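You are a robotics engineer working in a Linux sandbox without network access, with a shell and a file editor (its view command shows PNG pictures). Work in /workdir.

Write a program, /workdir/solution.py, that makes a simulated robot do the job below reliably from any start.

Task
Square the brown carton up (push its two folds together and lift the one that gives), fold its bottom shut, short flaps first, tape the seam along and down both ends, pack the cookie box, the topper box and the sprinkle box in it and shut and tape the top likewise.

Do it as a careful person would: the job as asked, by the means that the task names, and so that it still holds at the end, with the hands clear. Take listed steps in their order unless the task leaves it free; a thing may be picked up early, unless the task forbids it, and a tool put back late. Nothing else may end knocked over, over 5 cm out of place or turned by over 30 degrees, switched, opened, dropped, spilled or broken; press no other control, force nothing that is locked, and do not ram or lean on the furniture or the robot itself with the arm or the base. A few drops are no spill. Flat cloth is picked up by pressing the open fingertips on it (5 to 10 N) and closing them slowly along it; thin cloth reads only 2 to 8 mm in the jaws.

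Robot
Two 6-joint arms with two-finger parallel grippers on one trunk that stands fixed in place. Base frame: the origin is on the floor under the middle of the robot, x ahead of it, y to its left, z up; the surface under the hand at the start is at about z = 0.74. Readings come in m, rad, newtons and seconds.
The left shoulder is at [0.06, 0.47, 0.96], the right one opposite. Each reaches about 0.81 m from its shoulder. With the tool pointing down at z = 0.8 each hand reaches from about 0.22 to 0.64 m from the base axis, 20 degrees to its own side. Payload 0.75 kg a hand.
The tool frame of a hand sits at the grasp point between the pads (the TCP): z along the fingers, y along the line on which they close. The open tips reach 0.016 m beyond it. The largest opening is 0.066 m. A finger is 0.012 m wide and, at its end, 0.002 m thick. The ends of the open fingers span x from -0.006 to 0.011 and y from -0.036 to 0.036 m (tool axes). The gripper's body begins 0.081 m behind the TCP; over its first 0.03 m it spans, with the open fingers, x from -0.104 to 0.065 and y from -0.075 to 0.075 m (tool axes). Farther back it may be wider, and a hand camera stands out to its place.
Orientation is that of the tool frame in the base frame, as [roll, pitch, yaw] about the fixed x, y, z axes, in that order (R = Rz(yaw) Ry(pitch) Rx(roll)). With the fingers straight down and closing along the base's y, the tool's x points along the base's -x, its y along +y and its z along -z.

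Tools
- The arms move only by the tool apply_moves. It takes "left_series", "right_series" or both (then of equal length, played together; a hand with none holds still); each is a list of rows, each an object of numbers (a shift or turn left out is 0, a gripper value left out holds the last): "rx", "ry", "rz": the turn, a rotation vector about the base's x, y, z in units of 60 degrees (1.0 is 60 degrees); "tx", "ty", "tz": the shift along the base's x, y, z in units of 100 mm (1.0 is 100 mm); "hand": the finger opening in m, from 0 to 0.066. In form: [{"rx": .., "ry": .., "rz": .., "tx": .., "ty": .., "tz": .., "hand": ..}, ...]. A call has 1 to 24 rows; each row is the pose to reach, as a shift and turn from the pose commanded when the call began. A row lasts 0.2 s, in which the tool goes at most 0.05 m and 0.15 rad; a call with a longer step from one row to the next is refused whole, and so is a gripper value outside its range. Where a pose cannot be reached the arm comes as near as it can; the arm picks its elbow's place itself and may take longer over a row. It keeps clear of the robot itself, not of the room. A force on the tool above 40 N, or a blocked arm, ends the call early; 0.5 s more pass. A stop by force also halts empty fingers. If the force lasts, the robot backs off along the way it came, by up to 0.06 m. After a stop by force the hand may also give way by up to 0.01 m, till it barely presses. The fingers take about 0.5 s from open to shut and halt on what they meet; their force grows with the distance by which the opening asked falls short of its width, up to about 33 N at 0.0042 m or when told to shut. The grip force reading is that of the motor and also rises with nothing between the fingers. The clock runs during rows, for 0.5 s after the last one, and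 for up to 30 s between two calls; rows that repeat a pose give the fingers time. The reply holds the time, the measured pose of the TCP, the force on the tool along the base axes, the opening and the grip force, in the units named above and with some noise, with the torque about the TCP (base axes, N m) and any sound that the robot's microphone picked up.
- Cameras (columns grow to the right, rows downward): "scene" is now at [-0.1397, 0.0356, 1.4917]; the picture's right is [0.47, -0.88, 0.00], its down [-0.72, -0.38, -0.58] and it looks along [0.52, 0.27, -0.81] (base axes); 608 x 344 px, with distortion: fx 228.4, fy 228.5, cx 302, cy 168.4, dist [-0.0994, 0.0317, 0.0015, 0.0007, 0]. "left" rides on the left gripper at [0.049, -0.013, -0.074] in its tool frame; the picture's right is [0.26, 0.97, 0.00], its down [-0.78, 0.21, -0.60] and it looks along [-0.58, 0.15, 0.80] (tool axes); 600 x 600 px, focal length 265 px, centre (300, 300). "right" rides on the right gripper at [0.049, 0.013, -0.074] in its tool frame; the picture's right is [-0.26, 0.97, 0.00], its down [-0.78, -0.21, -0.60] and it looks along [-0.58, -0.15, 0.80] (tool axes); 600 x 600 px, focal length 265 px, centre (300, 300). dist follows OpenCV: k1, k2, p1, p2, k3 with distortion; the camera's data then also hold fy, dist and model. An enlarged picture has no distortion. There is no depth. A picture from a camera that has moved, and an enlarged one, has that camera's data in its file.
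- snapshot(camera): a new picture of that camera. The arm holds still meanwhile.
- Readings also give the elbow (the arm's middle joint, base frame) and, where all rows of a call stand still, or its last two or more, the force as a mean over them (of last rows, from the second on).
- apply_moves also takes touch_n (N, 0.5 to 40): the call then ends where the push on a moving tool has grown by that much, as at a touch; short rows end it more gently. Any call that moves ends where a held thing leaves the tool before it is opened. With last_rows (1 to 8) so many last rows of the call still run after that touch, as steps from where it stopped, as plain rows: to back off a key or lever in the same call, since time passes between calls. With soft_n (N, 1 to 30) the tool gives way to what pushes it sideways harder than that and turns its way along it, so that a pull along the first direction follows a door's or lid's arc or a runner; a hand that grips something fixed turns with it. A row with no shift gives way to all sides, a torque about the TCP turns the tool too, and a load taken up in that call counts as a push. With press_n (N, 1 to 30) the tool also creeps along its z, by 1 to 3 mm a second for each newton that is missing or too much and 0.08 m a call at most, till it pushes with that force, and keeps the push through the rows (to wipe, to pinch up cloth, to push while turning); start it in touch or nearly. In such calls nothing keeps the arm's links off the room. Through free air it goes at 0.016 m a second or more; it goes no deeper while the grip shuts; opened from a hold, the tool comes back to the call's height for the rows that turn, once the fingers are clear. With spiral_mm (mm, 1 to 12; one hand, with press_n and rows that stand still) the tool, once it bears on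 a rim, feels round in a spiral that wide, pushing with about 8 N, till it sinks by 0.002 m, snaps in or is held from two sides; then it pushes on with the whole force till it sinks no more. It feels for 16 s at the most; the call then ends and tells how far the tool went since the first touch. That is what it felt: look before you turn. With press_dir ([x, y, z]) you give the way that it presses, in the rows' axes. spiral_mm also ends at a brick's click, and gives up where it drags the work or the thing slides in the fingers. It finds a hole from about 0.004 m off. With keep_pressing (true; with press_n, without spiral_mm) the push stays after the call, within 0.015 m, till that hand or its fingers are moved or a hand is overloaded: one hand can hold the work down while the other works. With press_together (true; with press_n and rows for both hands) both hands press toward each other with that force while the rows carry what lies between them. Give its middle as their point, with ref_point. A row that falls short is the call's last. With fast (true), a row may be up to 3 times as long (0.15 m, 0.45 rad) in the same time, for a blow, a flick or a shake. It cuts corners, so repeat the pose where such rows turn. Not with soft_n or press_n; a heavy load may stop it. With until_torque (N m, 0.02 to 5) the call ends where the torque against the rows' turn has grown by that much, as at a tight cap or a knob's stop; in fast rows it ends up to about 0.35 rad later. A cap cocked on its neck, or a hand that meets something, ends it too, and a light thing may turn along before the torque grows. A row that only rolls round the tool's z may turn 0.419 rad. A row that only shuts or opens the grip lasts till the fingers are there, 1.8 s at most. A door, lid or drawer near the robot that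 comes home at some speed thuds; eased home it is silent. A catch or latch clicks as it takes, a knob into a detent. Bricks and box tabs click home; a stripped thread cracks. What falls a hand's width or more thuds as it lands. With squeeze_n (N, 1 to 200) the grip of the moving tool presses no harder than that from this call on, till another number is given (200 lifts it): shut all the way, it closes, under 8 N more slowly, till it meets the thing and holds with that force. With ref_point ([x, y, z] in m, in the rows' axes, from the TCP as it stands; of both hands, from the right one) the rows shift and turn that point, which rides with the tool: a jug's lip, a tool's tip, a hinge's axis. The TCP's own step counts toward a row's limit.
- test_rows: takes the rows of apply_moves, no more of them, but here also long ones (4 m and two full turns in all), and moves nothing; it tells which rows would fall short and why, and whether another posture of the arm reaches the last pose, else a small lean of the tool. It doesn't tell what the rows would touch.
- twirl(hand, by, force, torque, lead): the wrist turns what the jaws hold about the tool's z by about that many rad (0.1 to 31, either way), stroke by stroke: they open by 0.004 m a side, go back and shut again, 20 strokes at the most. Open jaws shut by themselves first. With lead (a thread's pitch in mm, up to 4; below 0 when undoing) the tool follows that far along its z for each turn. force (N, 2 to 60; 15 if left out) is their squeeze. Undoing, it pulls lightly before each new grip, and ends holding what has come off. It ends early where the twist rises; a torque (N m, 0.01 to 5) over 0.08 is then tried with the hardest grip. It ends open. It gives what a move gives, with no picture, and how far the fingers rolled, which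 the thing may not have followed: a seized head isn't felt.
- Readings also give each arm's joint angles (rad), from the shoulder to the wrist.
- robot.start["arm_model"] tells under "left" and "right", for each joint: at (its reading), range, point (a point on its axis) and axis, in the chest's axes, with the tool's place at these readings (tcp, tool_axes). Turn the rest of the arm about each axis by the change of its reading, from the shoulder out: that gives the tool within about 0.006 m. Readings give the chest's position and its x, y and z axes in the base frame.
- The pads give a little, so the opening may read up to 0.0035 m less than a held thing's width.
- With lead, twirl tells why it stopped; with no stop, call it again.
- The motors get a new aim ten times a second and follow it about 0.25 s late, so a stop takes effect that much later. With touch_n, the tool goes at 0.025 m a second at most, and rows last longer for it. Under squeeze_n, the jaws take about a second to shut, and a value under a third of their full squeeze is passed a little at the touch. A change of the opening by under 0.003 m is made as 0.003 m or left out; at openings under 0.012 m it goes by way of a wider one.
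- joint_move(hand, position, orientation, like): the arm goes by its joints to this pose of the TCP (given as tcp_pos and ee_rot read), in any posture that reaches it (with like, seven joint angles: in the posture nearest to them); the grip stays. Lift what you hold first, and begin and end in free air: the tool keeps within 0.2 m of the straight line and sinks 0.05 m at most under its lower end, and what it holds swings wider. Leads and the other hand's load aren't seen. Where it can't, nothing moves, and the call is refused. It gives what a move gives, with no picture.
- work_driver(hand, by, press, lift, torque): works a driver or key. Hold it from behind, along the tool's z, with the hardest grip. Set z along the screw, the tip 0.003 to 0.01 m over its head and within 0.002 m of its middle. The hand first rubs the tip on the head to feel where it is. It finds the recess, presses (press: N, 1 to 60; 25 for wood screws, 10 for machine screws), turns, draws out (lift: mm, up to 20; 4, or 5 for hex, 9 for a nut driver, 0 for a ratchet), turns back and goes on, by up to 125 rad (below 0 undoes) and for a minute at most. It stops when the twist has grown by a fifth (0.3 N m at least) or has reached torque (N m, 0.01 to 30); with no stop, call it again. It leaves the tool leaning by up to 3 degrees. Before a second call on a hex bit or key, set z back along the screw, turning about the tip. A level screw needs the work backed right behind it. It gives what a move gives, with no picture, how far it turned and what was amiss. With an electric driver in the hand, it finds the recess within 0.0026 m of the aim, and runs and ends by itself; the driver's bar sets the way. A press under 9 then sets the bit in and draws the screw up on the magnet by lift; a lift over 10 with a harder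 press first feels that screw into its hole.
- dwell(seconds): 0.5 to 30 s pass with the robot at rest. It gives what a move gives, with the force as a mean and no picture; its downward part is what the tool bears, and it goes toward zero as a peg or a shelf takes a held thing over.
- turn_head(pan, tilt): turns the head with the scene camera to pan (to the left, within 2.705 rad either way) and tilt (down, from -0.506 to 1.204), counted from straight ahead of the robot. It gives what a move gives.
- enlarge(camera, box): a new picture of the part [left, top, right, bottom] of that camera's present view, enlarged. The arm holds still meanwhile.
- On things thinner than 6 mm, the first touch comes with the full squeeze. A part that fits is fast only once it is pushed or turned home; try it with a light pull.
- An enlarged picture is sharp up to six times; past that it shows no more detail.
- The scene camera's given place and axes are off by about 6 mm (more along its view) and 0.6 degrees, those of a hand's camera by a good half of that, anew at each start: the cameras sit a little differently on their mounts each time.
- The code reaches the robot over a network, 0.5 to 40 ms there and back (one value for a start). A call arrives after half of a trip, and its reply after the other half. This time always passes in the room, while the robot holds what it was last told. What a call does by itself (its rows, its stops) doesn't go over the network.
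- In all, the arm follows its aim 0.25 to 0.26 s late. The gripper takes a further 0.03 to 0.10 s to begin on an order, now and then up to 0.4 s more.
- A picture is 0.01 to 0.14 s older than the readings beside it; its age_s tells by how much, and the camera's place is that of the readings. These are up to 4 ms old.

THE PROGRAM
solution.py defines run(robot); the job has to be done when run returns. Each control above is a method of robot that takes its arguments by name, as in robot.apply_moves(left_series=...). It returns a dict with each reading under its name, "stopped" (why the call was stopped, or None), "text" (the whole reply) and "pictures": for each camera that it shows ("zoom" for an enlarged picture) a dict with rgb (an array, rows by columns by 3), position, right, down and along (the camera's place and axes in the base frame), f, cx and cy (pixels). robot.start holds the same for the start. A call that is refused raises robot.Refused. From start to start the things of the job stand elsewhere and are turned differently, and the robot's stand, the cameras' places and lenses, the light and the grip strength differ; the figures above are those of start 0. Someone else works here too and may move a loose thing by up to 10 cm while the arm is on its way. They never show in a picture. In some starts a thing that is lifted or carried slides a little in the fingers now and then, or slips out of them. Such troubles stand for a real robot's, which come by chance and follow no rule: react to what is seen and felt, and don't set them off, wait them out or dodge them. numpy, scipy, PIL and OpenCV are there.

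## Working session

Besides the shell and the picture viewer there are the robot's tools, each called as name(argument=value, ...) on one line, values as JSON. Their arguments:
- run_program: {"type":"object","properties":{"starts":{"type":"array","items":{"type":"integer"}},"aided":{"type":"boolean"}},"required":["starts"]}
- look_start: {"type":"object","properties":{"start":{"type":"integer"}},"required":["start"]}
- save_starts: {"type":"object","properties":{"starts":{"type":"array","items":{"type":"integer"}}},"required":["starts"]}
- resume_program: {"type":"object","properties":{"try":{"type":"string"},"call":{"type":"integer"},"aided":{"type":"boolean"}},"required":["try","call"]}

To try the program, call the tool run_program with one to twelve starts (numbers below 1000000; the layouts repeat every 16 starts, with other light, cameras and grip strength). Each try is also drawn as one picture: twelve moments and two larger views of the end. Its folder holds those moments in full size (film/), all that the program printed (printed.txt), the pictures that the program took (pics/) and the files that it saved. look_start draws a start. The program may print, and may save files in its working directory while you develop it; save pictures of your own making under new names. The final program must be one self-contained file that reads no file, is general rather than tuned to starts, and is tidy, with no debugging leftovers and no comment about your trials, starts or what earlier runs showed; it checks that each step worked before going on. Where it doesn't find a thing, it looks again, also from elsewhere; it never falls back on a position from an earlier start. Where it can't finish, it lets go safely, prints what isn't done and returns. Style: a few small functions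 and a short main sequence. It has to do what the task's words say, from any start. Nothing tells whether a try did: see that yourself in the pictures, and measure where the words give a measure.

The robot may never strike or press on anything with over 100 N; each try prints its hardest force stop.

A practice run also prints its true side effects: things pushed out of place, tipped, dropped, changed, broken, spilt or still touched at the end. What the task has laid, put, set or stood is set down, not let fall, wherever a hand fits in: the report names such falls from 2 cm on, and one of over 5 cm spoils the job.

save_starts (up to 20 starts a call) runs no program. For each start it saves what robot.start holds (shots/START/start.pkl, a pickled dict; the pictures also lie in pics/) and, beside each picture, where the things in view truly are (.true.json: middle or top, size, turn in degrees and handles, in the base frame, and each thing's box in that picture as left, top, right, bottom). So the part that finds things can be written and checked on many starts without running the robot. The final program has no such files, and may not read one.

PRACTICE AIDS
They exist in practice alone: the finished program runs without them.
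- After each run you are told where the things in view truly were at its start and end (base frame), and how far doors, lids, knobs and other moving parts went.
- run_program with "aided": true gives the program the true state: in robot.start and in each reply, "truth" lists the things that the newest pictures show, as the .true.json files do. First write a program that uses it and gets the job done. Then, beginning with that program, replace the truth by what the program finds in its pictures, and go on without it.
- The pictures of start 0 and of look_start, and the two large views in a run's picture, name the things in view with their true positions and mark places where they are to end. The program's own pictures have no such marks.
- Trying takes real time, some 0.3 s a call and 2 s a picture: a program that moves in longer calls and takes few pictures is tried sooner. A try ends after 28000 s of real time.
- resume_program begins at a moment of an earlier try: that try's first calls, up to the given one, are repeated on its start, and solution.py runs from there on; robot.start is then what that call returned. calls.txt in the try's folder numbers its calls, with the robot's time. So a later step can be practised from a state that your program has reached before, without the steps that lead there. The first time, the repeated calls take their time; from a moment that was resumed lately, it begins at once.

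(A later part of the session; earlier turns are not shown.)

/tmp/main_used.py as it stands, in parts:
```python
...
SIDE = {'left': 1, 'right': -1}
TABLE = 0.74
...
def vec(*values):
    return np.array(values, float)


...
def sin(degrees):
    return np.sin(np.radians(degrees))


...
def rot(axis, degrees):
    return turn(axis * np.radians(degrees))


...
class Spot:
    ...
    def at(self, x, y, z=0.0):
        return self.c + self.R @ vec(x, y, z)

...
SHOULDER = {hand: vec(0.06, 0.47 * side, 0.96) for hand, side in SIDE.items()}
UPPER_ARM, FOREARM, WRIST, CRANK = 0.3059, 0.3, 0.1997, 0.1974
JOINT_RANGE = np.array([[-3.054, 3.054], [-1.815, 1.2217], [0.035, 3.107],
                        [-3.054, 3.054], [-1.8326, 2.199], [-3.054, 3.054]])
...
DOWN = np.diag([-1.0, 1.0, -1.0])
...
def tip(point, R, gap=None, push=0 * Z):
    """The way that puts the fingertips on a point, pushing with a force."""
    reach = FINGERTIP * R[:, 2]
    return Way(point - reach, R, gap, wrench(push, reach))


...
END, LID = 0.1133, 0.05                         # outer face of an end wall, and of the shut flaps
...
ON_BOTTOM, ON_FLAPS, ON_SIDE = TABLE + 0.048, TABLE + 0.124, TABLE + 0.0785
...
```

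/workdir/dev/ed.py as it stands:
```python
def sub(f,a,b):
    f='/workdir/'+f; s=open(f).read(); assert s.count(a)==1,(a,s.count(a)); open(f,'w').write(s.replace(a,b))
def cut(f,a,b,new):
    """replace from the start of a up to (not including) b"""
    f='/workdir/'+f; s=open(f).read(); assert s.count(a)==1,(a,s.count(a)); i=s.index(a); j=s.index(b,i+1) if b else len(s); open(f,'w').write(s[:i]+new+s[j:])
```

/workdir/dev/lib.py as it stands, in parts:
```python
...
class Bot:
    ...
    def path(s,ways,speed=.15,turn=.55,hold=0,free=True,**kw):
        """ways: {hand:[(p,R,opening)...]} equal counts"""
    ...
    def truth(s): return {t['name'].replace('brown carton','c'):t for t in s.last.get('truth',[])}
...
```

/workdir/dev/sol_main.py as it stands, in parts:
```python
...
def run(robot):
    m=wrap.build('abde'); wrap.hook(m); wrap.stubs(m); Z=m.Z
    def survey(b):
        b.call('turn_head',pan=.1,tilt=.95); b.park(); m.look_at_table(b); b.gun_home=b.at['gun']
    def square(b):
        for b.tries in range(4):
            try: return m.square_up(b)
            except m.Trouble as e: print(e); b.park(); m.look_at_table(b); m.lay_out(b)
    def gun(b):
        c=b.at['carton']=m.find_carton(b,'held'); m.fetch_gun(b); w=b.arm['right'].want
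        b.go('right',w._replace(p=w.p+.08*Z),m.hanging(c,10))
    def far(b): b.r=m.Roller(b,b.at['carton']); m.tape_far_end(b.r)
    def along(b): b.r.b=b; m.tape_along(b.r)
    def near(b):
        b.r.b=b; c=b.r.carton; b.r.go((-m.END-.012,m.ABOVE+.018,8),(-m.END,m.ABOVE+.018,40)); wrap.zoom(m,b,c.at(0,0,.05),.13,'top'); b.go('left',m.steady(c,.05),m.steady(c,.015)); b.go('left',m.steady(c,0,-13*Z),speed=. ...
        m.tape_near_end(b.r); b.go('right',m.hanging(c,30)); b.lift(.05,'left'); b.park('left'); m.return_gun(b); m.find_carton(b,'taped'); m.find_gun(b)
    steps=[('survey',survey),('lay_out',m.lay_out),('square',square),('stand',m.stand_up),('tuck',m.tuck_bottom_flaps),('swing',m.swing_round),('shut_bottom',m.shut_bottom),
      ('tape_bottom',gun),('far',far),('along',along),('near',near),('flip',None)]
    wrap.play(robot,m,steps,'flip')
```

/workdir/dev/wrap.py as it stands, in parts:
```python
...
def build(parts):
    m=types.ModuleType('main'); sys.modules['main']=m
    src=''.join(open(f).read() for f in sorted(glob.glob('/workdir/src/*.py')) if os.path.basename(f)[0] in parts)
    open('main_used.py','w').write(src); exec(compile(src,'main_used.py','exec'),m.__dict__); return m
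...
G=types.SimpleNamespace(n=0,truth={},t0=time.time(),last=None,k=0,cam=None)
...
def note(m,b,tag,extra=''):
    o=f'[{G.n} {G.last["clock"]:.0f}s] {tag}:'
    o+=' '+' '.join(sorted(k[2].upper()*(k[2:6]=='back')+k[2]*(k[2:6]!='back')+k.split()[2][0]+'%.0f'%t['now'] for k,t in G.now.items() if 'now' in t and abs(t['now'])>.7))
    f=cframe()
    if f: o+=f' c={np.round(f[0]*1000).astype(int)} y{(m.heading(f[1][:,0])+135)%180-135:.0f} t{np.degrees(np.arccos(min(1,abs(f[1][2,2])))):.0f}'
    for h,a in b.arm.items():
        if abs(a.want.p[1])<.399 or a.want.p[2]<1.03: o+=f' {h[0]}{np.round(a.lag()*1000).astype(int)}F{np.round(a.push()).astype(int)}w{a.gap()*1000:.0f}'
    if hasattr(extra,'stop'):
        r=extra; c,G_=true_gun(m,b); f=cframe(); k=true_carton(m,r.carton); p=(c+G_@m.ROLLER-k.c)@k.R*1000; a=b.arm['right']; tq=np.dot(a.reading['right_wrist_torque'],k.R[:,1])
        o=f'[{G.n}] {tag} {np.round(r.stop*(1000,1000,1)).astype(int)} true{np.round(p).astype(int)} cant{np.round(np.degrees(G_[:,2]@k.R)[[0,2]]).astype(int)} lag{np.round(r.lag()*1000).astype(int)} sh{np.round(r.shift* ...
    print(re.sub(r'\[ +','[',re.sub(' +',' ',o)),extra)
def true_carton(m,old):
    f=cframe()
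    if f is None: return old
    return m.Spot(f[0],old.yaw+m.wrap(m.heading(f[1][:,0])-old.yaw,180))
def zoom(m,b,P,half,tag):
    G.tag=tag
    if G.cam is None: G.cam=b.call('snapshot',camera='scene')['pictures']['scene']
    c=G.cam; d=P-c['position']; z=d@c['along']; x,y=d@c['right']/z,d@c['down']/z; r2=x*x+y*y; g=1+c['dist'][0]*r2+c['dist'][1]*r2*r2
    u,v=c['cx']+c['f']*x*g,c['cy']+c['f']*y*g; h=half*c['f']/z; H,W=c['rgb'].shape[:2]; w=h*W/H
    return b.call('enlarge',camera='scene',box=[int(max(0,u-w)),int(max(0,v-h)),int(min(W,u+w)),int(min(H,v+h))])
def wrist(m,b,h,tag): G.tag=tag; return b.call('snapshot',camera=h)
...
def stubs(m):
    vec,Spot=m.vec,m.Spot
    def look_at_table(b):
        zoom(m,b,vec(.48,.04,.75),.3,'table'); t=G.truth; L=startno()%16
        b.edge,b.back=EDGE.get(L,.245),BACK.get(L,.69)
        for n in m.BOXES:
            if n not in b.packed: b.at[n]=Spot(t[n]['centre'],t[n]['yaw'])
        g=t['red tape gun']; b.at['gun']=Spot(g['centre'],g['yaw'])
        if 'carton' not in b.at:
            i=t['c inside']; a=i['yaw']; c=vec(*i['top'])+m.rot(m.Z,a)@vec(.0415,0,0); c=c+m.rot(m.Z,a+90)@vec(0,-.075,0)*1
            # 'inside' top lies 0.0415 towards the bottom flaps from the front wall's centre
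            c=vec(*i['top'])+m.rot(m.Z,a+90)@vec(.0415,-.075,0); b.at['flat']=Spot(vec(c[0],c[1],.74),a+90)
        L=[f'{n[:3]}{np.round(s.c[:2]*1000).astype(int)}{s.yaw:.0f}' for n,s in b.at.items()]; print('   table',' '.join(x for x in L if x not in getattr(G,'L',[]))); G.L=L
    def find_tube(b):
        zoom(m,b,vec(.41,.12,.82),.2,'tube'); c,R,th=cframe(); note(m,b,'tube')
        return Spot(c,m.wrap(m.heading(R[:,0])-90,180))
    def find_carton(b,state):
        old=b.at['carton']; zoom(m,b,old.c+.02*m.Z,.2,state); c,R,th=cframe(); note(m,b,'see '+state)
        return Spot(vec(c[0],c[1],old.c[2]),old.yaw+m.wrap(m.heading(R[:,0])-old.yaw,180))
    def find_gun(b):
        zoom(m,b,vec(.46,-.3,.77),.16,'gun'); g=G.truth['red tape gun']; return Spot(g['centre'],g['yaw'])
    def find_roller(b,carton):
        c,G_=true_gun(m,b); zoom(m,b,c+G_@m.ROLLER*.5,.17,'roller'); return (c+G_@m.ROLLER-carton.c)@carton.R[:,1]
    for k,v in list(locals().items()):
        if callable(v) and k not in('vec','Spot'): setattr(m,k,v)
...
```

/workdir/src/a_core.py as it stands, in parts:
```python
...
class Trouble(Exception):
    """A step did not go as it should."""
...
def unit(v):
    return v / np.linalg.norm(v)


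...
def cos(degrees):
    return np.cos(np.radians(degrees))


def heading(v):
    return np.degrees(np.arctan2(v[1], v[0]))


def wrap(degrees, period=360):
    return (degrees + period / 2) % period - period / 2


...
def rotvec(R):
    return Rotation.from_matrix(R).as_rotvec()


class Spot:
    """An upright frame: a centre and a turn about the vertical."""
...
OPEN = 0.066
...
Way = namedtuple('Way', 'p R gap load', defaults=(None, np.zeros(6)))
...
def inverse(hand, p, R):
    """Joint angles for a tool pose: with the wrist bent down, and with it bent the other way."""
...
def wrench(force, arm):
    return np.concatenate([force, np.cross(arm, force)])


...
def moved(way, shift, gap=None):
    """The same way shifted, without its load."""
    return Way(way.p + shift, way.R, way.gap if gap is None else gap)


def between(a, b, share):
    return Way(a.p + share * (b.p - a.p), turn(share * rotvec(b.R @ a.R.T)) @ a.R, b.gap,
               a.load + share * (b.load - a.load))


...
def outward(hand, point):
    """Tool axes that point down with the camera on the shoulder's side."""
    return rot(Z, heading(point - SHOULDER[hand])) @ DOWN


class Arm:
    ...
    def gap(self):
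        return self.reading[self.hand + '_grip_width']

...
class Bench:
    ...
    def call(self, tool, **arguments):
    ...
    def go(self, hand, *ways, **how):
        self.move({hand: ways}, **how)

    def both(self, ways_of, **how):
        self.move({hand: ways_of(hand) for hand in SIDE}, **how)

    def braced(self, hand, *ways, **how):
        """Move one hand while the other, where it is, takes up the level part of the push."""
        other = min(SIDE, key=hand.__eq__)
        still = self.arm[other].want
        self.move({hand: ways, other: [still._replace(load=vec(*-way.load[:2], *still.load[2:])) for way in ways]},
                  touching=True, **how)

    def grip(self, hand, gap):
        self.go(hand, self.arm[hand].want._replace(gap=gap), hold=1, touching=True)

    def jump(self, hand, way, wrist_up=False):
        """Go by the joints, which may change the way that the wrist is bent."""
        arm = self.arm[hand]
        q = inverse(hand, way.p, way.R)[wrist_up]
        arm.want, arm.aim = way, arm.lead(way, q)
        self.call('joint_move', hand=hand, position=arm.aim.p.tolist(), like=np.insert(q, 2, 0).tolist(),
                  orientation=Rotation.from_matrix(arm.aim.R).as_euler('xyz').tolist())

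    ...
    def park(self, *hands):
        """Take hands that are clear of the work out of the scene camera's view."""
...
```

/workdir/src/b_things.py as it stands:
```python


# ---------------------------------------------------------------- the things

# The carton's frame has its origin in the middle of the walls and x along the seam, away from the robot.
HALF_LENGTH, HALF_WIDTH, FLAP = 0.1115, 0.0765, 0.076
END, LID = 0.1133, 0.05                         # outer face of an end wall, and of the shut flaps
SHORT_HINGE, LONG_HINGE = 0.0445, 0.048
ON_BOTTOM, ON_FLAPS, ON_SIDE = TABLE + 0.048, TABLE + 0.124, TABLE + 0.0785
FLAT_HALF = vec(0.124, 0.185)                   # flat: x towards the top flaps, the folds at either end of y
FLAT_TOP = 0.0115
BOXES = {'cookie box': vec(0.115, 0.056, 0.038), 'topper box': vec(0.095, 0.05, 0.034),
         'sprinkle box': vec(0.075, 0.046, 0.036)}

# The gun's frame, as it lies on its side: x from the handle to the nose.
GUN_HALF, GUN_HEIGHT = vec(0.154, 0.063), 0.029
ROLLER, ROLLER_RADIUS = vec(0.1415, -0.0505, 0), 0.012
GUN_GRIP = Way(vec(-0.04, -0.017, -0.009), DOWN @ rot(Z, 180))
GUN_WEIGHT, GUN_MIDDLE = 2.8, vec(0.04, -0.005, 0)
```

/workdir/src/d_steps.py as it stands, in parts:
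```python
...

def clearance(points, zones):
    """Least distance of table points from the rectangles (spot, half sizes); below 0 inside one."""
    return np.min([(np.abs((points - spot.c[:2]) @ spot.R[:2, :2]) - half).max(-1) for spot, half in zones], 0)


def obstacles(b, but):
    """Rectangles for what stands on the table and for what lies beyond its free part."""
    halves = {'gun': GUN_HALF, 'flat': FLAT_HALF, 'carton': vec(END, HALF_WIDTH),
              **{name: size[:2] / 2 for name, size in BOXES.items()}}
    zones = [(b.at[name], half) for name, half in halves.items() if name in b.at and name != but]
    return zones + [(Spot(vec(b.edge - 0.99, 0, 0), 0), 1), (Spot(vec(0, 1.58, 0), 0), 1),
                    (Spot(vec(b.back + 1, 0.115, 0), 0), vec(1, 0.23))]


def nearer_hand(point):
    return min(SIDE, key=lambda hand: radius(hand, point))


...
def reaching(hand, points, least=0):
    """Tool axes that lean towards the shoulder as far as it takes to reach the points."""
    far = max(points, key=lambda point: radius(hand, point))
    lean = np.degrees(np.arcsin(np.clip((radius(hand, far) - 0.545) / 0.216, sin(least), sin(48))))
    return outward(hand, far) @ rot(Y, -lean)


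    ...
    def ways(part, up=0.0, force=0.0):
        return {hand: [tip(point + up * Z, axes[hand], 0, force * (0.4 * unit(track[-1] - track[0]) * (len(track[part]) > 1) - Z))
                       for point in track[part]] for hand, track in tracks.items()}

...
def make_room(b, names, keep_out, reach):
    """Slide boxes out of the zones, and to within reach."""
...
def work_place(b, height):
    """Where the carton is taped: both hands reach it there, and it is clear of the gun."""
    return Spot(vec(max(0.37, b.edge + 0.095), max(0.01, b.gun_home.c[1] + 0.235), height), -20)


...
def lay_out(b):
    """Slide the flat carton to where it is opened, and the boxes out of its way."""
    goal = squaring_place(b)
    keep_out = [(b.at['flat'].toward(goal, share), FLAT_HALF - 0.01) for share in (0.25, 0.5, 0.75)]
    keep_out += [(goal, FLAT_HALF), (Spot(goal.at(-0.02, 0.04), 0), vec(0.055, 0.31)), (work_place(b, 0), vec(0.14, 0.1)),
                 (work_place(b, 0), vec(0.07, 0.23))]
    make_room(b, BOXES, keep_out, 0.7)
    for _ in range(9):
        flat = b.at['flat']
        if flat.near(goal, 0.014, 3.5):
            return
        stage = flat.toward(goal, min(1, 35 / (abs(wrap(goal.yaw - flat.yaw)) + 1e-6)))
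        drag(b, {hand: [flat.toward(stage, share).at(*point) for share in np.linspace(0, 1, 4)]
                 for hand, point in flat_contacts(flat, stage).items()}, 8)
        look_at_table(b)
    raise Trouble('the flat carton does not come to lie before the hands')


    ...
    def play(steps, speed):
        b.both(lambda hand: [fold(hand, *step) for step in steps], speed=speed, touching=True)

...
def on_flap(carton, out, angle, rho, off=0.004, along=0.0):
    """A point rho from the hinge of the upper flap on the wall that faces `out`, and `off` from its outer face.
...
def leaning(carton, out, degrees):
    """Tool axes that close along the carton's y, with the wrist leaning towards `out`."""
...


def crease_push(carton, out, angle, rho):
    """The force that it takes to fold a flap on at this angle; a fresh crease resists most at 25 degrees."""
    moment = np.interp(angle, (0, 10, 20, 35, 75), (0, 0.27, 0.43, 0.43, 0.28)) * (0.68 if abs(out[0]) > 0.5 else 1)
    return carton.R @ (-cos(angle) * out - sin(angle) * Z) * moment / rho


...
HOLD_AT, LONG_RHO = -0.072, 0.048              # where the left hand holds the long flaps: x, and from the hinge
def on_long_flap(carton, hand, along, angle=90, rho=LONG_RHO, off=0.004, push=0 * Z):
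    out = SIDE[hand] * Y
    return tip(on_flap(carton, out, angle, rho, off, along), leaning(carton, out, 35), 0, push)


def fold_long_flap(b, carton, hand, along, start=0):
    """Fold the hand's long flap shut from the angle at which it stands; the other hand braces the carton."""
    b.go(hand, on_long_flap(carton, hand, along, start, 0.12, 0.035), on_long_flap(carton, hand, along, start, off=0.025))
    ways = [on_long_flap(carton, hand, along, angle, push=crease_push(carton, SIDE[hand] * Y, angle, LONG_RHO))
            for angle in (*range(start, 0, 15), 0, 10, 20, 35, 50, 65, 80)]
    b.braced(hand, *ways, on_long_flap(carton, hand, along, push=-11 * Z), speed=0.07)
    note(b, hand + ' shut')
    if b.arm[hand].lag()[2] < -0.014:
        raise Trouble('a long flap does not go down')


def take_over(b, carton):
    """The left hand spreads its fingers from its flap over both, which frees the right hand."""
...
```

View /workdir/v/a.png

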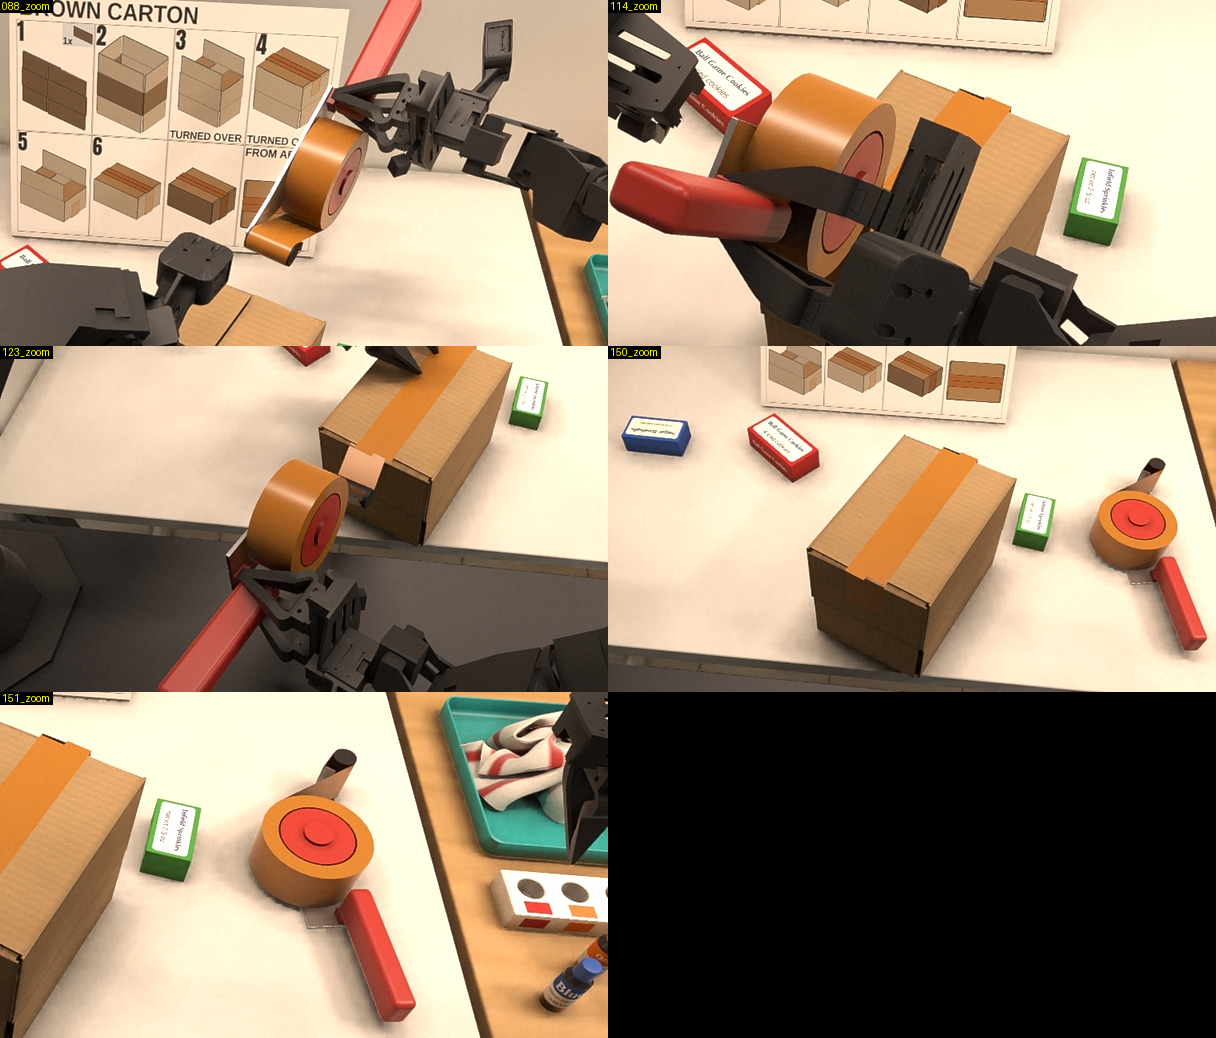

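```bash
cd /workdir
cat > dev/kin.py <<'E'
import sys,os; sys.path.insert(0,'/workdir/dev'); os.chdir('/tmp')
import wrap, numpy as np
m=wrap.build('abde'); os.chdir('/workdir'); globals().update({k:v for k,v in m.__dict__.items() if not k.startswith('__')})
def trace(hand,ways,branch=0,verbose=False):
    """worst joint margin, worst joint step per small tool step, max wrist distance, max elbow y, last q"""
    q=inverse(hand,ways[0].p,ways[0].R)[branch] if np.isscalar(branch) else branch; worst,rate,wd,ey=9,0,0,0; a=ways[0]; q0=q
    for w in ways:
        n=max(1,int(max(np.linalg.norm(w.p-a.p)/.01,np.linalg.norm(rotvec(w.R@a.R.T))/.03)))
        for k in range(1,n+1):
            x=between(a,w,k/n); qs=inverse(hand,x.p,x.R)
            for c in qs: c[[3,5]]+=2*np.pi*np.round((q[[3,5]]-c[[3,5]])/2/np.pi)
            c=min(qs,key=lambda c:np.abs(c-q).sum()); rate=max(rate,np.abs(c-q).max()); q=c
            worst=min(worst,(q-JOINT_RANGE[:,0]).min(),(JOINT_RANGE[:,1]-q).min()); wd=max(wd,np.linalg.norm(x.p-WRIST*x.R[:,2]-SHOULDER[hand]))
            ey=max(ey,.47-.3059*np.sin(q[1]+.1974)*np.sin(q[0]) if hand=='left' else 0)
        if verbose: print('  ',w.p,q.round(2))
        a=w
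    return 'margin %.2f rate %.2f wrist %.3f elbow %.3f'%(worst,rate,wd,ey),q0.round(1),q.round(1)
E
cat > dev/t7.py <<'E'
from kin import *
c=Spot(vec(.37,.01,ON_FLAPS),-20)
corners=[vec(x,0,z) for x in(-END,END) for z in(-.124,LID)]
def way(hand,ang,r0,sg):
    R=rot(Y,sg*ang); ax=R@vec(-sg*.08,0,-.035); low=min((R@k)[2] for k in corners); h=ax[2]-low
    tau=np.interp(h,(.09,.17),(28,0)); s=SIDE[hand]
    T=c.R@rot(X,s*tau)@rot(Y,sg*ang+r0)@rot(X,-s*90)@DOWN
    return tip(vec(*c.at(ax[0],s*.0785)[:2],TABLE+h),T)
for sg in(1,-1):
  for hand in SIDE:
    for r0 in range(-180,180,45):
        for br in(0,1):
            r=trace(hand,[way(hand,a,r0,sg) for a in range(0,181,10)],br)
            if float(r[0].split()[1])>0.05: print(sg,hand,r0,br,*r)
print(way('left',0,0,1).R)
E
cd dev; python t7.py
```

```text
1 left -180 1 margin 0.28 rate 0.05 wrist 0.533 elbow 0.386 [ 0.5  0.6  2.  -1.7 -1.1 -0.9] [ 0.5  0.9  1.2 -1.9 -1.2  2.7]
1 left -90 0 margin 0.28 rate 0.05 wrist 0.533 elbow 0.386 [ 0.5  0.6  2.   1.4  1.1 -2.5] [0.5 0.9 1.2 1.2 1.2 1.1]
1 left -45 0 margin 0.28 rate 0.05 wrist 0.533 elbow 0.386 [ 0.5  0.6  2.   1.4  1.1 -1.7] [0.5 0.9 1.2 1.2 1.2 1.9]
1 left 0 0 margin 0.28 rate 0.05 wrist 0.533 elbow 0.386 [ 0.5  0.6  2.   1.4  1.1 -0.9] [0.5 0.9 1.2 1.2 1.2 2.7]
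1 left 90 1 margin 0.28 rate 0.05 wrist 0.533 elbow 0.386 [ 0.5  0.6  2.  -1.7 -1.1 -2.5] [ 0.5  0.9  1.2 -1.9 -1.2  1.1]
1 left 135 1 margin 0.28 rate 0.05 wrist 0.533 elbow 0.386 [ 0.5  0.6  2.  -1.7 -1.1 -1.7] [ 0.5  0.9  1.2 -1.9 -1.2  1.9]
1 right -180 1 margin 0.53 rate 0.04 wrist 0.356 elbow 0.000 [ 1.1  0.4  2.3 -0.2 -0.7 -1.5] [ 0.6  0.5  2.1 -0.9 -0.7  2. ]
1 right -135 1 margin 0.23 rate 0.04 wrist 0.356 elbow 0.000 [ 1.1  0.4  2.3 -0.2 -0.7 -0.7] [ 0.6  0.5  2.1 -0.9 -0.7  2.8]
1 right -45 0 margin 0.07 rate 0.04 wrist 0.356 elbow 0.000 [ 1.1  0.4  2.3  2.9  0.7 -2.3] [0.6 0.5 2.1 2.2 0.7 1.3]
1 right 0 0 margin 0.07 rate 0.04 wrist 0.356 elbow 0.000 [ 1.1  0.4  2.3  2.9  0.7 -1.5] [0.6 0.5 2.1 2.2 0.7 2. ]
1 right 45 0 margin 0.07 rate 0.04 wrist 0.356 elbow 0.000 [ 1.1  0.4  2.3  2.9  0.7 -0.7] [0.6 0.5 2.1 2.2 0.7 2.8]
1 right 135 1 margin 0.53 rate 0.04 wrist 0.356 elbow 0.000 [ 1.1  0.4  2.3 -0.2 -0.7 -2.3] [ 0.6  0.5  2.1 -0.9 -0.7  1.3]
-1 left -180 0 margin 0.23 rate 0.05 wrist 0.539 elbow 0.377 [0.5 0.9 1.2 1.2 1.2 2.7] [ 0.5  0.6  2.   1.4  1.1 -0.9]
-1 left -90 1 margin 0.23 rate 0.05 wrist 0.539 elbow 0.377 [ 0.5  0.9  1.2 -1.9 -1.2  1.1] [ 0.5  0.6  2.  -1.7 -1.1 -2.5]
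-1 left -45 1 margin 0.23 rate 0.05 wrist 0.539 elbow 0.377 [ 0.5  0.9  1.2 -1.9 -1.2  1.9] [ 0.5  0.6  2.  -1.7 -1.1 -1.7]
-1 left 0 1 margin 0.23 rate 0.05 wrist 0.539 elbow 0.377 [ 0.5  0.9  1.2 -1.9 -1.2  2.7] [ 0.5  0.6  2.  -1.7 -1.1 -0.9]
-1 left 90 0 margin 0.23 rate 0.05 wrist 0.539 elbow 0.377 [0.5 0.9 1.2 1.2 1.2 1.1] [ 0.5  0.6  2.   1.4  1.1 -2.5]
-1 left 135 0 margin 0.23 rate 0.05 wrist 0.539 elbow 0.377 [0.5 0.9 1.2 1.2 1.2 1.9] [ 0.5  0.6  2.   1.4  1.1 -1.7]
-1 right -180 0 margin 0.13 rate 0.04 wrist 0.356 elbow 0.000 [0.6 0.5 2.1 2.2 0.7 2.1] [ 1.1  0.4  2.3  2.9  0.7 -1.5]
-1 right -135 0 margin 0.13 rate 0.04 wrist 0.356 elbow 0.000 [0.6 0.5 2.1 2.2 0.7 2.8] [ 1.1  0.4  2.3  2.9  0.7 -0.7]
-1 right -45 1 margin 0.53 rate 0.04 wrist 0.356 elbow 0.000 [ 0.6  0.5  2.1 -0.9 -0.7  1.3] [ 1.1  0.4  2.3 -0.2 -0.7 -2.3]
-1 right 0 1 margin 0.53 rate 0.04 wrist 0.356 elbow 0.000 [ 0.6  0.5  2.1 -0.9 -0.7  2.1] [ 1.1  0.4  2.3 -0.2 -0.7 -1.5]
-1 right 45 1 margin 0.22 rate 0.04 wrist 0.356 elbow 0.000 [ 0.6  0.5  2.1 -0.9 -0.7  2.8] [ 1.1  0.4  2.3 -0.2 -0.7 -0.7]
-1 right 135 0 margin 0.13 rate 0.04 wrist 0.356 elbow 0.000 [0.6 0.5 2.1 2.2 0.7 1.3] [ 1.1  0.4  2.3  2.9  0.7 -2.3]
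[[-0.94   0.161 -0.302]
 [ 0.342  0.441 -0.83 ]
 [ 0.    -0.883 -0.469]]
```

```bash
cd /workdir; cat > src/f_top.py <<'E'


# ---------------------------------------------------------------- turning over and packing

def turn_over(b):
    """Squeeze the carton between two fingertips near a lower corner and roll it onto its taped bottom."""
    carton = find_carton(b, 'taped')

    def finger(hand, angle, gap=0.0, squeeze=0.0, up=0.0):
        side, pivot = SIDE[hand], rot(Y, angle) @ vec(-0.08, 0, -0.035)
        height = 0.213 * cos(angle - np.clip(angle, 65.3, 113.7)) + 0.012 * sin(angle) + up
        R = rot(X, side * np.interp(height, (0.09, 0.17), (28, 0))) @ rot(Y, angle + 160 * (side < 0)) @ rot(X, -side * 90)
        point = carton.at(pivot[0], side * (HALF_WIDTH + 0.002 + gap), TABLE + height - carton.c[2])
        return tip(point, carton.R @ R @ DOWN, 0, carton.R @ vec(0, -side * squeeze, 0))

    for hand in SIDE:
        b.jump(hand, finger(hand, 0, 0.06, up=0.07), wrist_up=hand == 'right')
    b.both(lambda hand: [finger(hand, 0, 0.025)])
    b.both(lambda hand: [finger(hand, 0), finger(hand, 0, 0, 9)], speed=0.05, touching=True)
    note(b, 'squeezed')
    for k in range(1, 181, 45):
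        b.both(lambda hand: [finger(hand, angle, 0, 9) for angle in range(k + 14, k + 45, 15)], speed=0.1, touching=True)
        note(b, 'rolled')
    b.both(lambda hand: [finger(hand, 180, 0, 6, -0.004), finger(hand, 180, 0.03), finger(hand, 180, 0.06, up=0.1)], speed=0.1)
    b.park()
    b.at['carton'] = Spot(vec(*carton.c[:2], ON_BOTTOM), carton.yaw)


def splay_long_flaps(b):
    """Bend both long flaps outwards, so that a hand gets down into the carton."""
    carton = b.at['carton'] = find_carton(b, 'upright')

    def finger(hand, angle, rho=0.05, off=-0.007, effort=0.0):
        out = SIDE[hand] * Y
        return tip(on_flap(carton, out, -angle, rho, off), leaning(carton, out, 10 + angle / 8) @ rot(Z, -90 * SIDE[hand]), 0,
                   -effort * crease_push(carton, out, angle, rho) @ carton.R * vec(1, 1, -1) @ carton.R.T)

    b.both(lambda hand: [Way(finger(hand, 0, 0.13, 0.05).p, carton.R @ DOWN, 0), finger(hand, 0, 0.105, -0.022)])
    b.both(lambda hand: [finger(hand, 0, 0.05, -0.022)], speed=0.1)
    note(b, 'inside')
    b.both(lambda hand: [finger(hand, angle, effort=1) for angle in (0, 10, 20, 35, 50, 65, 80, 95)], speed=0.07, hold=10,
           touching=True)
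    note(b, 'splayed')
    b.both(lambda hand: [finger(hand, 65), finger(hand, 45, 0.06, -0.02), finger(hand, 35, 0.13, -0.02)])
    b.park()


# For each box: its place along the carton, what it stands on, and how the hand leans to keep off the near flap.
FLOOR = -0.042
SLOTS = {'cookie box': (-0.048, 0, 15), 'topper box': (0.02, 0, 0), 'sprinkle box': (-0.042, 0.038, 12)}
GRIP_DEPTH = 0.003


def pick_up(b, name):
    box = b.at[name]
    hand, top = nearer_hand(box.c), Z * (BOXES[name][2] / 2 - GRIP_DEPTH)
    R = reaching(hand, [box.c]) @ rot(Z, -wrap(box.yaw - heading(box.c - SHOULDER[hand]), 180))
    grasp = Way(box.c + top, R, OPEN)
    b.go(hand, moved(grasp, 0.13 * Z), moved(grasp, 0.045 * Z))
    grasp = aim_at_box(b, hand, name, grasp)
    b.go(hand, moved(grasp, -0.03 * grasp.R[:, 2]), grasp, speed=0.07)
    b.grip(hand, 0, 15)
    note(b, 'gripped')
    if abs(b.arm[hand].gap() - BOXES[name][1] + 0.001) > 0.005:
        raise Trouble(f'the {name} is not between the fingers')
    b.go(hand, moved(b.arm[hand].want, 0.06 * Z), Way(box.c + 0.21 * Z - 0.08 * unit(box.c - SHOULDER[hand]) * vec(1, 1, 0),
                                                      outward(hand, box.c)))
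    return hand


def put_in(b, hand, name):
    carton, side, (along, base, lean), height = b.at['carton'], SIDE[hand], SLOTS[name], BOXES[name][2]
    shift = np.zeros(3)

    def over(x, y, bottom, lean=0):
        R = carton.R @ rot(Y, lean) @ rot(Z, -90 * side) @ DOWN
        return Way(carton.at(x, side * y, bottom + height / 2) + shift - R[:, 2] * (height / 2 - GRIP_DEPTH), R)

    b.go(hand, over(0, 0.2, 0.125), over(0, 0.08, 0.125), over(0, 0.012, 0.075))
    shift -= find_held(b, name, carton.at(0, side * 0.012, 0.075 + height / 2))
    rest = FLOOR + base + BOXES[name][1] / 2 * sin(lean)
    b.go(hand, over(along / 3, 0, 0.06), over(along / 2, 0, rest + 0.035, lean / 2), over(along, 0, rest + 0.012, lean), speed=0.1)
    b.go(hand, over(along, 0, rest - 0.001, lean), speed=0.04, touching=True)
    note(b, 'set down')
    b.grip(hand, min(OPEN, BOXES[name][1] + 0.012), 200)
    b.go(hand, over(along + 0.03 * sin(lean), 0, rest + 0.03, lean), over(0, 0.02, 0.075), over(0, 0.09, 0.125), speed=0.12)
    b.park(hand)
    del b.at[name]
    b.packed.append(name)


def pack(b, name):
    look_at_table(b)
    make_room(b, [name], [(b.at['carton'], PACKING_ROOM)], PICKING_REACH)
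    b.at['carton'] = find_carton(b, 'splayed')
    put_in(b, pick_up(b, name), name)


def shut_top(b):
    """Fold the short flaps; the far one is bent far in so that it stays, the near one is held till a long flap covers it."""
    carton = b.at['carton'] = find_carton(b, 'splayed')

    def finger(hand, angle, rho, lean, off=0.008, effort=0.0):
        out = -SIDE[hand] * X
        R = carton.R @ rot(Y, -SIDE[hand] * lean) @ rot(X, -25 * SIDE[hand]) @ DOWN
        return tip(on_flap(carton, out, angle, rho, off, 0.025), R, 0, effort * crease_push(carton, out, angle, rho))

    b.both(lambda hand: [finger(hand, 0, 0.115, 8, 0.035), finger(hand, 0, 0.05, 12, 0.028)])
    b.both(lambda hand: [finger(hand, angle, 0.05, 12, 0.008 - angle / 25000, 1) for angle in (0, 10, 20, 35, 50, 65, 80, 95)],
           speed=0.07, touching=True)
    note(b, 'short shut')
    b.go('left', b.arm['left'].want._replace(load=wrench(-8 * Z, 0 * Z)), touching=True)
    b.braced('right', finger('right', 115, 0.043, 8, 0.005, 1), finger('right', 138, 0.038, 5, 0.007, 1),
             finger('right', 160, 0.034, 4, 0.008, 1.3), speed=0.06)
    b.call('dwell', seconds=8)
    note(b, 'far tucked')
    b.braced('right', finger('right', 130, 0.035, 5), finger('right', 90, 0.045, 5, 0.02), finger('right', 90, 0.05, 0, 0.09))
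    note(b, 'far free')
    fold_long_flap(b, carton, 'right', HOLD_AT + 0.04, -60)
    b.go('left', moved(b.arm['left'].want, 0.02 * Z), moved(b.arm['left'].want, carton.R @ vec(0, 0.04, 0.1)))
    fold_long_flap(b, carton, 'left', HOLD_AT, -60)
    take_over(b, carton)
E
cd dev; python - <<'E'
from ed import *
sub('src/a_core.py','''    def grip(self, hand, gap):
        self.go(hand, self.arm[hand].want._replace(gap=gap), hold=1, touching=True)
''','''    def grip(self, hand, gap, squeeze=200):
        rows = self.arm[hand].rows([self.arm[hand].want._replace(gap=gap)] * 3)
        self.call('apply_moves', squeeze_n=squeeze, **{hand + '_series': rows})
''')
sub('src/d_steps.py','''def crease_push(carton, out, angle, rho):
    """The force that it takes to fold a flap on at this angle; a fresh crease resists most at 25 degrees."""
    moment = np.interp(angle, (0, 10, 20, 35, 75), (0, 0.27, 0.43, 0.43, 0.28)) * (0.68 if abs(out[0]) > 0.5 else 1)
    return carton.R @ (-cos(angle) * out - sin(angle) * Z) * moment / rho
''','''def crease_push(carton, out, angle, rho, splayed=False):
    """The force that it takes to fold a flap on, in or out, at this angle; a fresh crease resists most at 25 degrees."""
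    moment = np.sign(angle) * np.interp(abs(angle), (0, 10, 20, 35, 75), (0, 0.27, 0.43, 0.43, 0.28))
    if splayed:
        moment = np.interp(angle, (-40, 10), (0, 0.28))
    return carton.R @ (-cos(angle) * out - sin(angle) * Z) * moment / rho * (0.68 if abs(out[0]) > 0.5 else 1)
''')
sub('src/f_top.py',"-effort * crease_push(carton, out, angle, rho) @ carton.R * vec(1, 1, -1) @ carton.R.T)","effort * crease_push(carton, out, -angle, rho))")
sub('src/d_steps.py',"leaning(carton, out, 35), 0, push)","leaning(carton, out, max(35, 35 - angle / 3)), 0, push)")
cut('src/d_steps.py',"    b.go(hand, on_long_flap(carton, hand, along, start, 0.12, 0.035)","    b.braced(hand, *ways, on_long","""    b.go(hand, *[on_long_flap(carton, hand, along, angle, 0.125, 0.03) for angle in (start / 2, start)],
         on_long_flap(carton, hand, along, start, off=0.025))
    ways = [on_long_flap(carton, hand, along, angle, push=crease_push(carton, SIDE[hand] * Y, angle, LONG_RHO, start < 0))
            for angle in (*range(start, 0, 15), 0, 10, 20, 35, 50, 65, 80)]
""")
sub('src/d_steps.py',"""    halves = {'gun': GUN_HALF, 'flat': FLAT_HALF, 'carton': vec(END, HALF_WIDTH),
              **{name: size[:2] / 2 for name, size in BOXES.items()}}
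    zones = [(b.at[name], half) for name, half in halves.items() if name in b.at and name != but]
""","""    halves = {'flat': FLAT_HALF, 'carton': vec(END, HALF_WIDTH), **{name: size[:2] / 2 + 0.008 for name, size in BOXES.items()}}
    zones = [(b.at[name], half) for name, half in halves.items() if name in b.at and name != but]
    zones += [(Spot(b.at['gun'].at(*middle), b.at['gun'].yaw), vec(*half)) for middle, half in GUN_OUTLINE]
""")
sub('src/b_things.py',"GUN_HALF, GUN_HEIGHT = vec(0.154, 0.063), 0.029","GUN_OUTLINE = ((-0.033, 0), (0.125, 0.065)), ((0.12, -0.035), (0.04, 0.035))      # two rectangles: middle, half sizes\nGUN_HEIGHT = 0.029")
sub('src/b_things.py',"ON_BOTTOM, ON_FLAPS, ON_SIDE = TABLE + 0.048,","ON_BOTTOM, ON_FLAPS, ON_SIDE = TABLE + 0.05,")
sub('src/d_steps.py',"""(work_place(b, 0), vec(0.14, 0.1)),
                 (work_place(b, 0), vec(0.07, 0.23))]
    make_room(b, BOXES, keep_out, 0.7)""","""(work_place(b, 0), PACKING_ROOM)]
    make_room(b, BOXES, keep_out, PICKING_REACH)""")
sub('src/d_steps.py',"def clearance(points, zones):","PACKING_ROOM, PICKING_REACH = vec(0.175, 0.19), 0.57      # kept free round the carton; from a shoulder to a box\n\n\ndef clearance(points, zones):")
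sub('dev/wrap.py',"    for k,v in list(locals().items()):","""    def aim_at_box(b,hand,name,grasp):
        wrist(m,b,hand,'box'); return grasp
    def find_held(b,name,point):
        zoom(m,b,point,.13,'held'); e=vec(*G.truth[name]['centre'])-point; print('   held off',np.round(e*1000),G.truth[name]['yaw']); return e*vec(1,1,0)
    for k,v in list(locals().items()):""")
sub('dev/wrap.py',"    if hasattr(extra,'stop'):","""    if tag in('gripped','set down','see splayed','far free') and f:
        k=true_carton(m,b.at['carton'])
        for n in m.BOXES:
            if n in G.now: p=(np.array(G.now[n]['centre'])-k.c)@k.R*1000; o+=f' {n[:3]}{np.round(p).astype(int)}' if abs(p[1])<80 else ''
    if hasattr(extra,'stop'):""")
sub('dev/sol_main.py',"wrap.build('abde')","wrap.build('abdef')")
sub('dev/sol_main.py',"('flip',None)]\n    wrap.play(robot,m,steps,'flip')","""('flip',m.turn_over),('splay',m.splay_long_flaps),
      *[(n.split()[0],lambda b,n=n:m.pack(b,n)) for n in m.BOXES],('shut_top',m.shut_top),('tape_top',None)]
    wrap.play(robot,m,steps,'tape_top')""")
sub('dev/kin.py',"'abde'","'abdef'")
E
cd ..; cp dev/sol_main.py solution.py
```

```text
(no output)
```

resume_program(try="runs/049_start11", call=121, aided=true)

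```text
start 11: the program ran to its end; ended at 240 s after 15 calls; force stops 0; side effects: order carton left top is still touched; order carton front bottom is still touched; picture: runs/050_start11/film.png
truly, at the start (base frame, m): cookie box middle [0.619, 0.215, 0.759], turned -132.0 degrees; brown carton inside top [0.381, 0.14, 0.818], turned -90.0 degrees; topper box middle [0.625, 0.426, 0.757], turned 88.0 degrees; sprinkle box middle [0.505, -0.179, 0.758], turned 169.0 degrees; brown carton back bottom flap middle [0.337, -0.01, 0.751], turned to 0.0 degrees (shut 90.0, open 0.0); brown carton back wall middle [0.423, -0.01, 0.751], turned to 178.0 degrees (shut 90.0, open 0.0); brown carton front bottom flap middle [0.337, 0.14, 0.742], turned to 0.0 degrees (shut 90.0, open 0.0); brown carton left bottom flap middle [0.341, 0.175, 0.748], turned to 0.0 degrees (shut 90.0, open 0.0); brown carton back top flap middle [0.509, -0.01, 0.751], turned to 0.0 degrees (shut 90.0, open 0.0); brown carton left wall middle [0.423, 0.175, 0.748], turned to 2.0 degrees (shut 90.0, open 0.0); brown carton front top flap middle [0.509, 0.14, 0.742], turned to 0.0 degrees (shut 90.0, open 0.0); brown carton left top flap middle [0.505, 0.175, 0.748], turned to 0.0 degrees (shut 90.0, open 0.0); red tape gun middle [0.452, -0.321, 0.769], turned 10.0 degrees
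truly, at the end (base frame, m): brown carton middle [0.457, -0.13, 0.854], turned -97.0 degrees; cookie box middle [0.619, 0.215, 0.759], turned -132.0 degrees; topper box middle [0.625, 0.426, 0.757], turned 88.0 degrees; sprinkle box middle [0.505, -0.18, 0.758], turned 169.0 degrees; brown carton left top flap middle [0.414, -0.022, 0.958], turned to 10.3 degrees (shut 90.0, open 0.0); brown carton left bottom flap middle [0.528, -0.072, 0.928], turned to 92.4 degrees (shut 90.0, open 0.0); brown carton front bottom flap middle [0.516, -0.114, 0.853], turned to 90.3 degrees (shut 90.0, open 0.0); brown carton left wall middle [0.488, -0.055, 0.966], turned to 92.2 degrees (shut 90.0, open 0.0); brown carton back top flap middle [0.439, 0.045, 0.853], turned to 0.7 degrees (shut 90.0, open 0.0); brown carton front top flap middle [0.378, -0.095, 0.853], turned to 0.8 degrees (shut 90.0, open 0.0); brown carton back bottom flap middle [0.547, -0.043, 0.856], turned to 90.3 degrees (shut 90.0, open 0.0); brown carton right bottom flap middle [0.525, -0.081, 0.781], turned to 92.9 degrees (shut 90.0, open 0.0); brown carton back wall middle [0.519, 0.011, 0.854], turned to 87.8 degrees (shut 90.0, open 0.0); brown carton right wall middle [0.487, -0.064, 0.743], turned to 92.3 degrees (shut 90.0, open 0.0); brown carton right top flap middle [0.412, -0.031, 0.742], turned to 1.3 degrees (shut 90.0, open 0.0); red tape gun middle [0.46, -0.33, 0.769], turned 9.0 degrees
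truly, parts that move: brown carton back bottom flap turns from 90 (shut) to 0 (open) degrees: 0 at the start, 0 to 90.5 on the way, 90.3 at the end; brown carton back wall turns from 90 (shut) to 0 (open) degrees: 178 at the start, 87.7 to 178 on the way, 87.8 at the end; brown carton front bottom flap turns from 90 (shut) to 0 (open) degrees: 0 at the start, 0 to 90.4 on the way, 90.3 at the end; brown carton left bottom flap turns from 90 (shut) to 0 (open) degrees: 0 at the start, 0 to 94.7 on the way, 92.4 at the end; brown carton back top flap turns from 90 (shut) to 0 (open) degrees: 0 at the start, 0 to 0.7 on the way, 0.7 at the end; brown carton left wall turns from 90 (shut) to 0 (open) degrees: 2 at the start, 2 to 92.3 on the way, 92.2 at the end; brown carton front top flap turns from 90 (shut) to 0 (open) degrees: 0 at the start, 0 to 1.5 on the way, 0.8 at the end; brown carton left top flap turns from 90 (shut) to 0 (open) degrees: 0 at the start, 0 to 10.3 on the way, 10.3 at the end
resumed 049_start11/st/121_flip.ck 0.30
== flip call 121 t=205 rt=264
[122 205s] see taped: Bb90 Bw88 fb90 lb95 lw92 c=[371 -2 864] y-27 t0 
[126 214s] squeezed: Bb90 Bw88 fb90 lb95 lw92 rb95 rw92 c=[377 4 864] y-21 t0 l[0 -2 1]F[-3 -10 0]w0 r[-3 -1 -1]F[1 4 2]w0 
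[127 217s] rolled: Bb90 Bw88 fb90 lb95 lw92 rb95 rw92 c=[373 -1 904] y-24 t28 l[-1 1 1]F[-5 -6 1]w0 r[2 3 5]F[9 17 1]w0 
[128 219s] rolled: Bb90 Bw88 fb90 ft1 lb94 lw92 rb94 rt2 rw92 c=[406 -13 904] y-23 t46 l[-4 -2 -2]F[-5 -9 -1]w0 r[-3 1 -4]F[4 10 -2]w0 
[129 222s] rolled: Bb90 Bw88 fb90 ft2 lb93 lw92 rb94 rt4 rw92 c=[451 -36 887] y-28 t67 l[-9 -4 -13]F[-6 -10 -6]w0 r[-8 2 -12]F[1 7 -7]w0 
[130 224s] rolled: Bb90 Bw88 fb90 ft1 lb93 lw92 rb93 rt1 rw92 c=[455 -42 854] y-117 t90 l[-3 -1 -1]F[-6 -7 0]w0 r[-3 0 -4]F[4 9 -3]w0 
== splay call 133 t=235 rt=346
[134 235s] see upright: fb90 ft1 lb92 lw92 c=[454 -44 853] y-119 t90 
  ?? 135 left wrist 0.586 [ 0.379 -0.003  0.968]
  ?? 135 right wrist 0.601 [ 0.519 -0.159  0.994]
  !! 135 None {'left hand out of reach, approached as far as the arm can': 'row 20 (row 20: joint 6 at its end (1 is at the shoulder); short by 0.003 m and 0.087 rad)'}
FAILED splay Trouble('left hand out of reach, approached as far as the arm can') ['splay_long_flaps:807', 'both:254', 'move:244', 'call:30']
[135 240s] fail: Bb90 Bw88 fb90 ft1 lb92 lt10 lw92 rb93 rt1 rw92 c=[488 -59 854] y-97 t89 l[0 0 0]F[0 0 0]w0 r[0 0 0]F[0 0 0]w0
```

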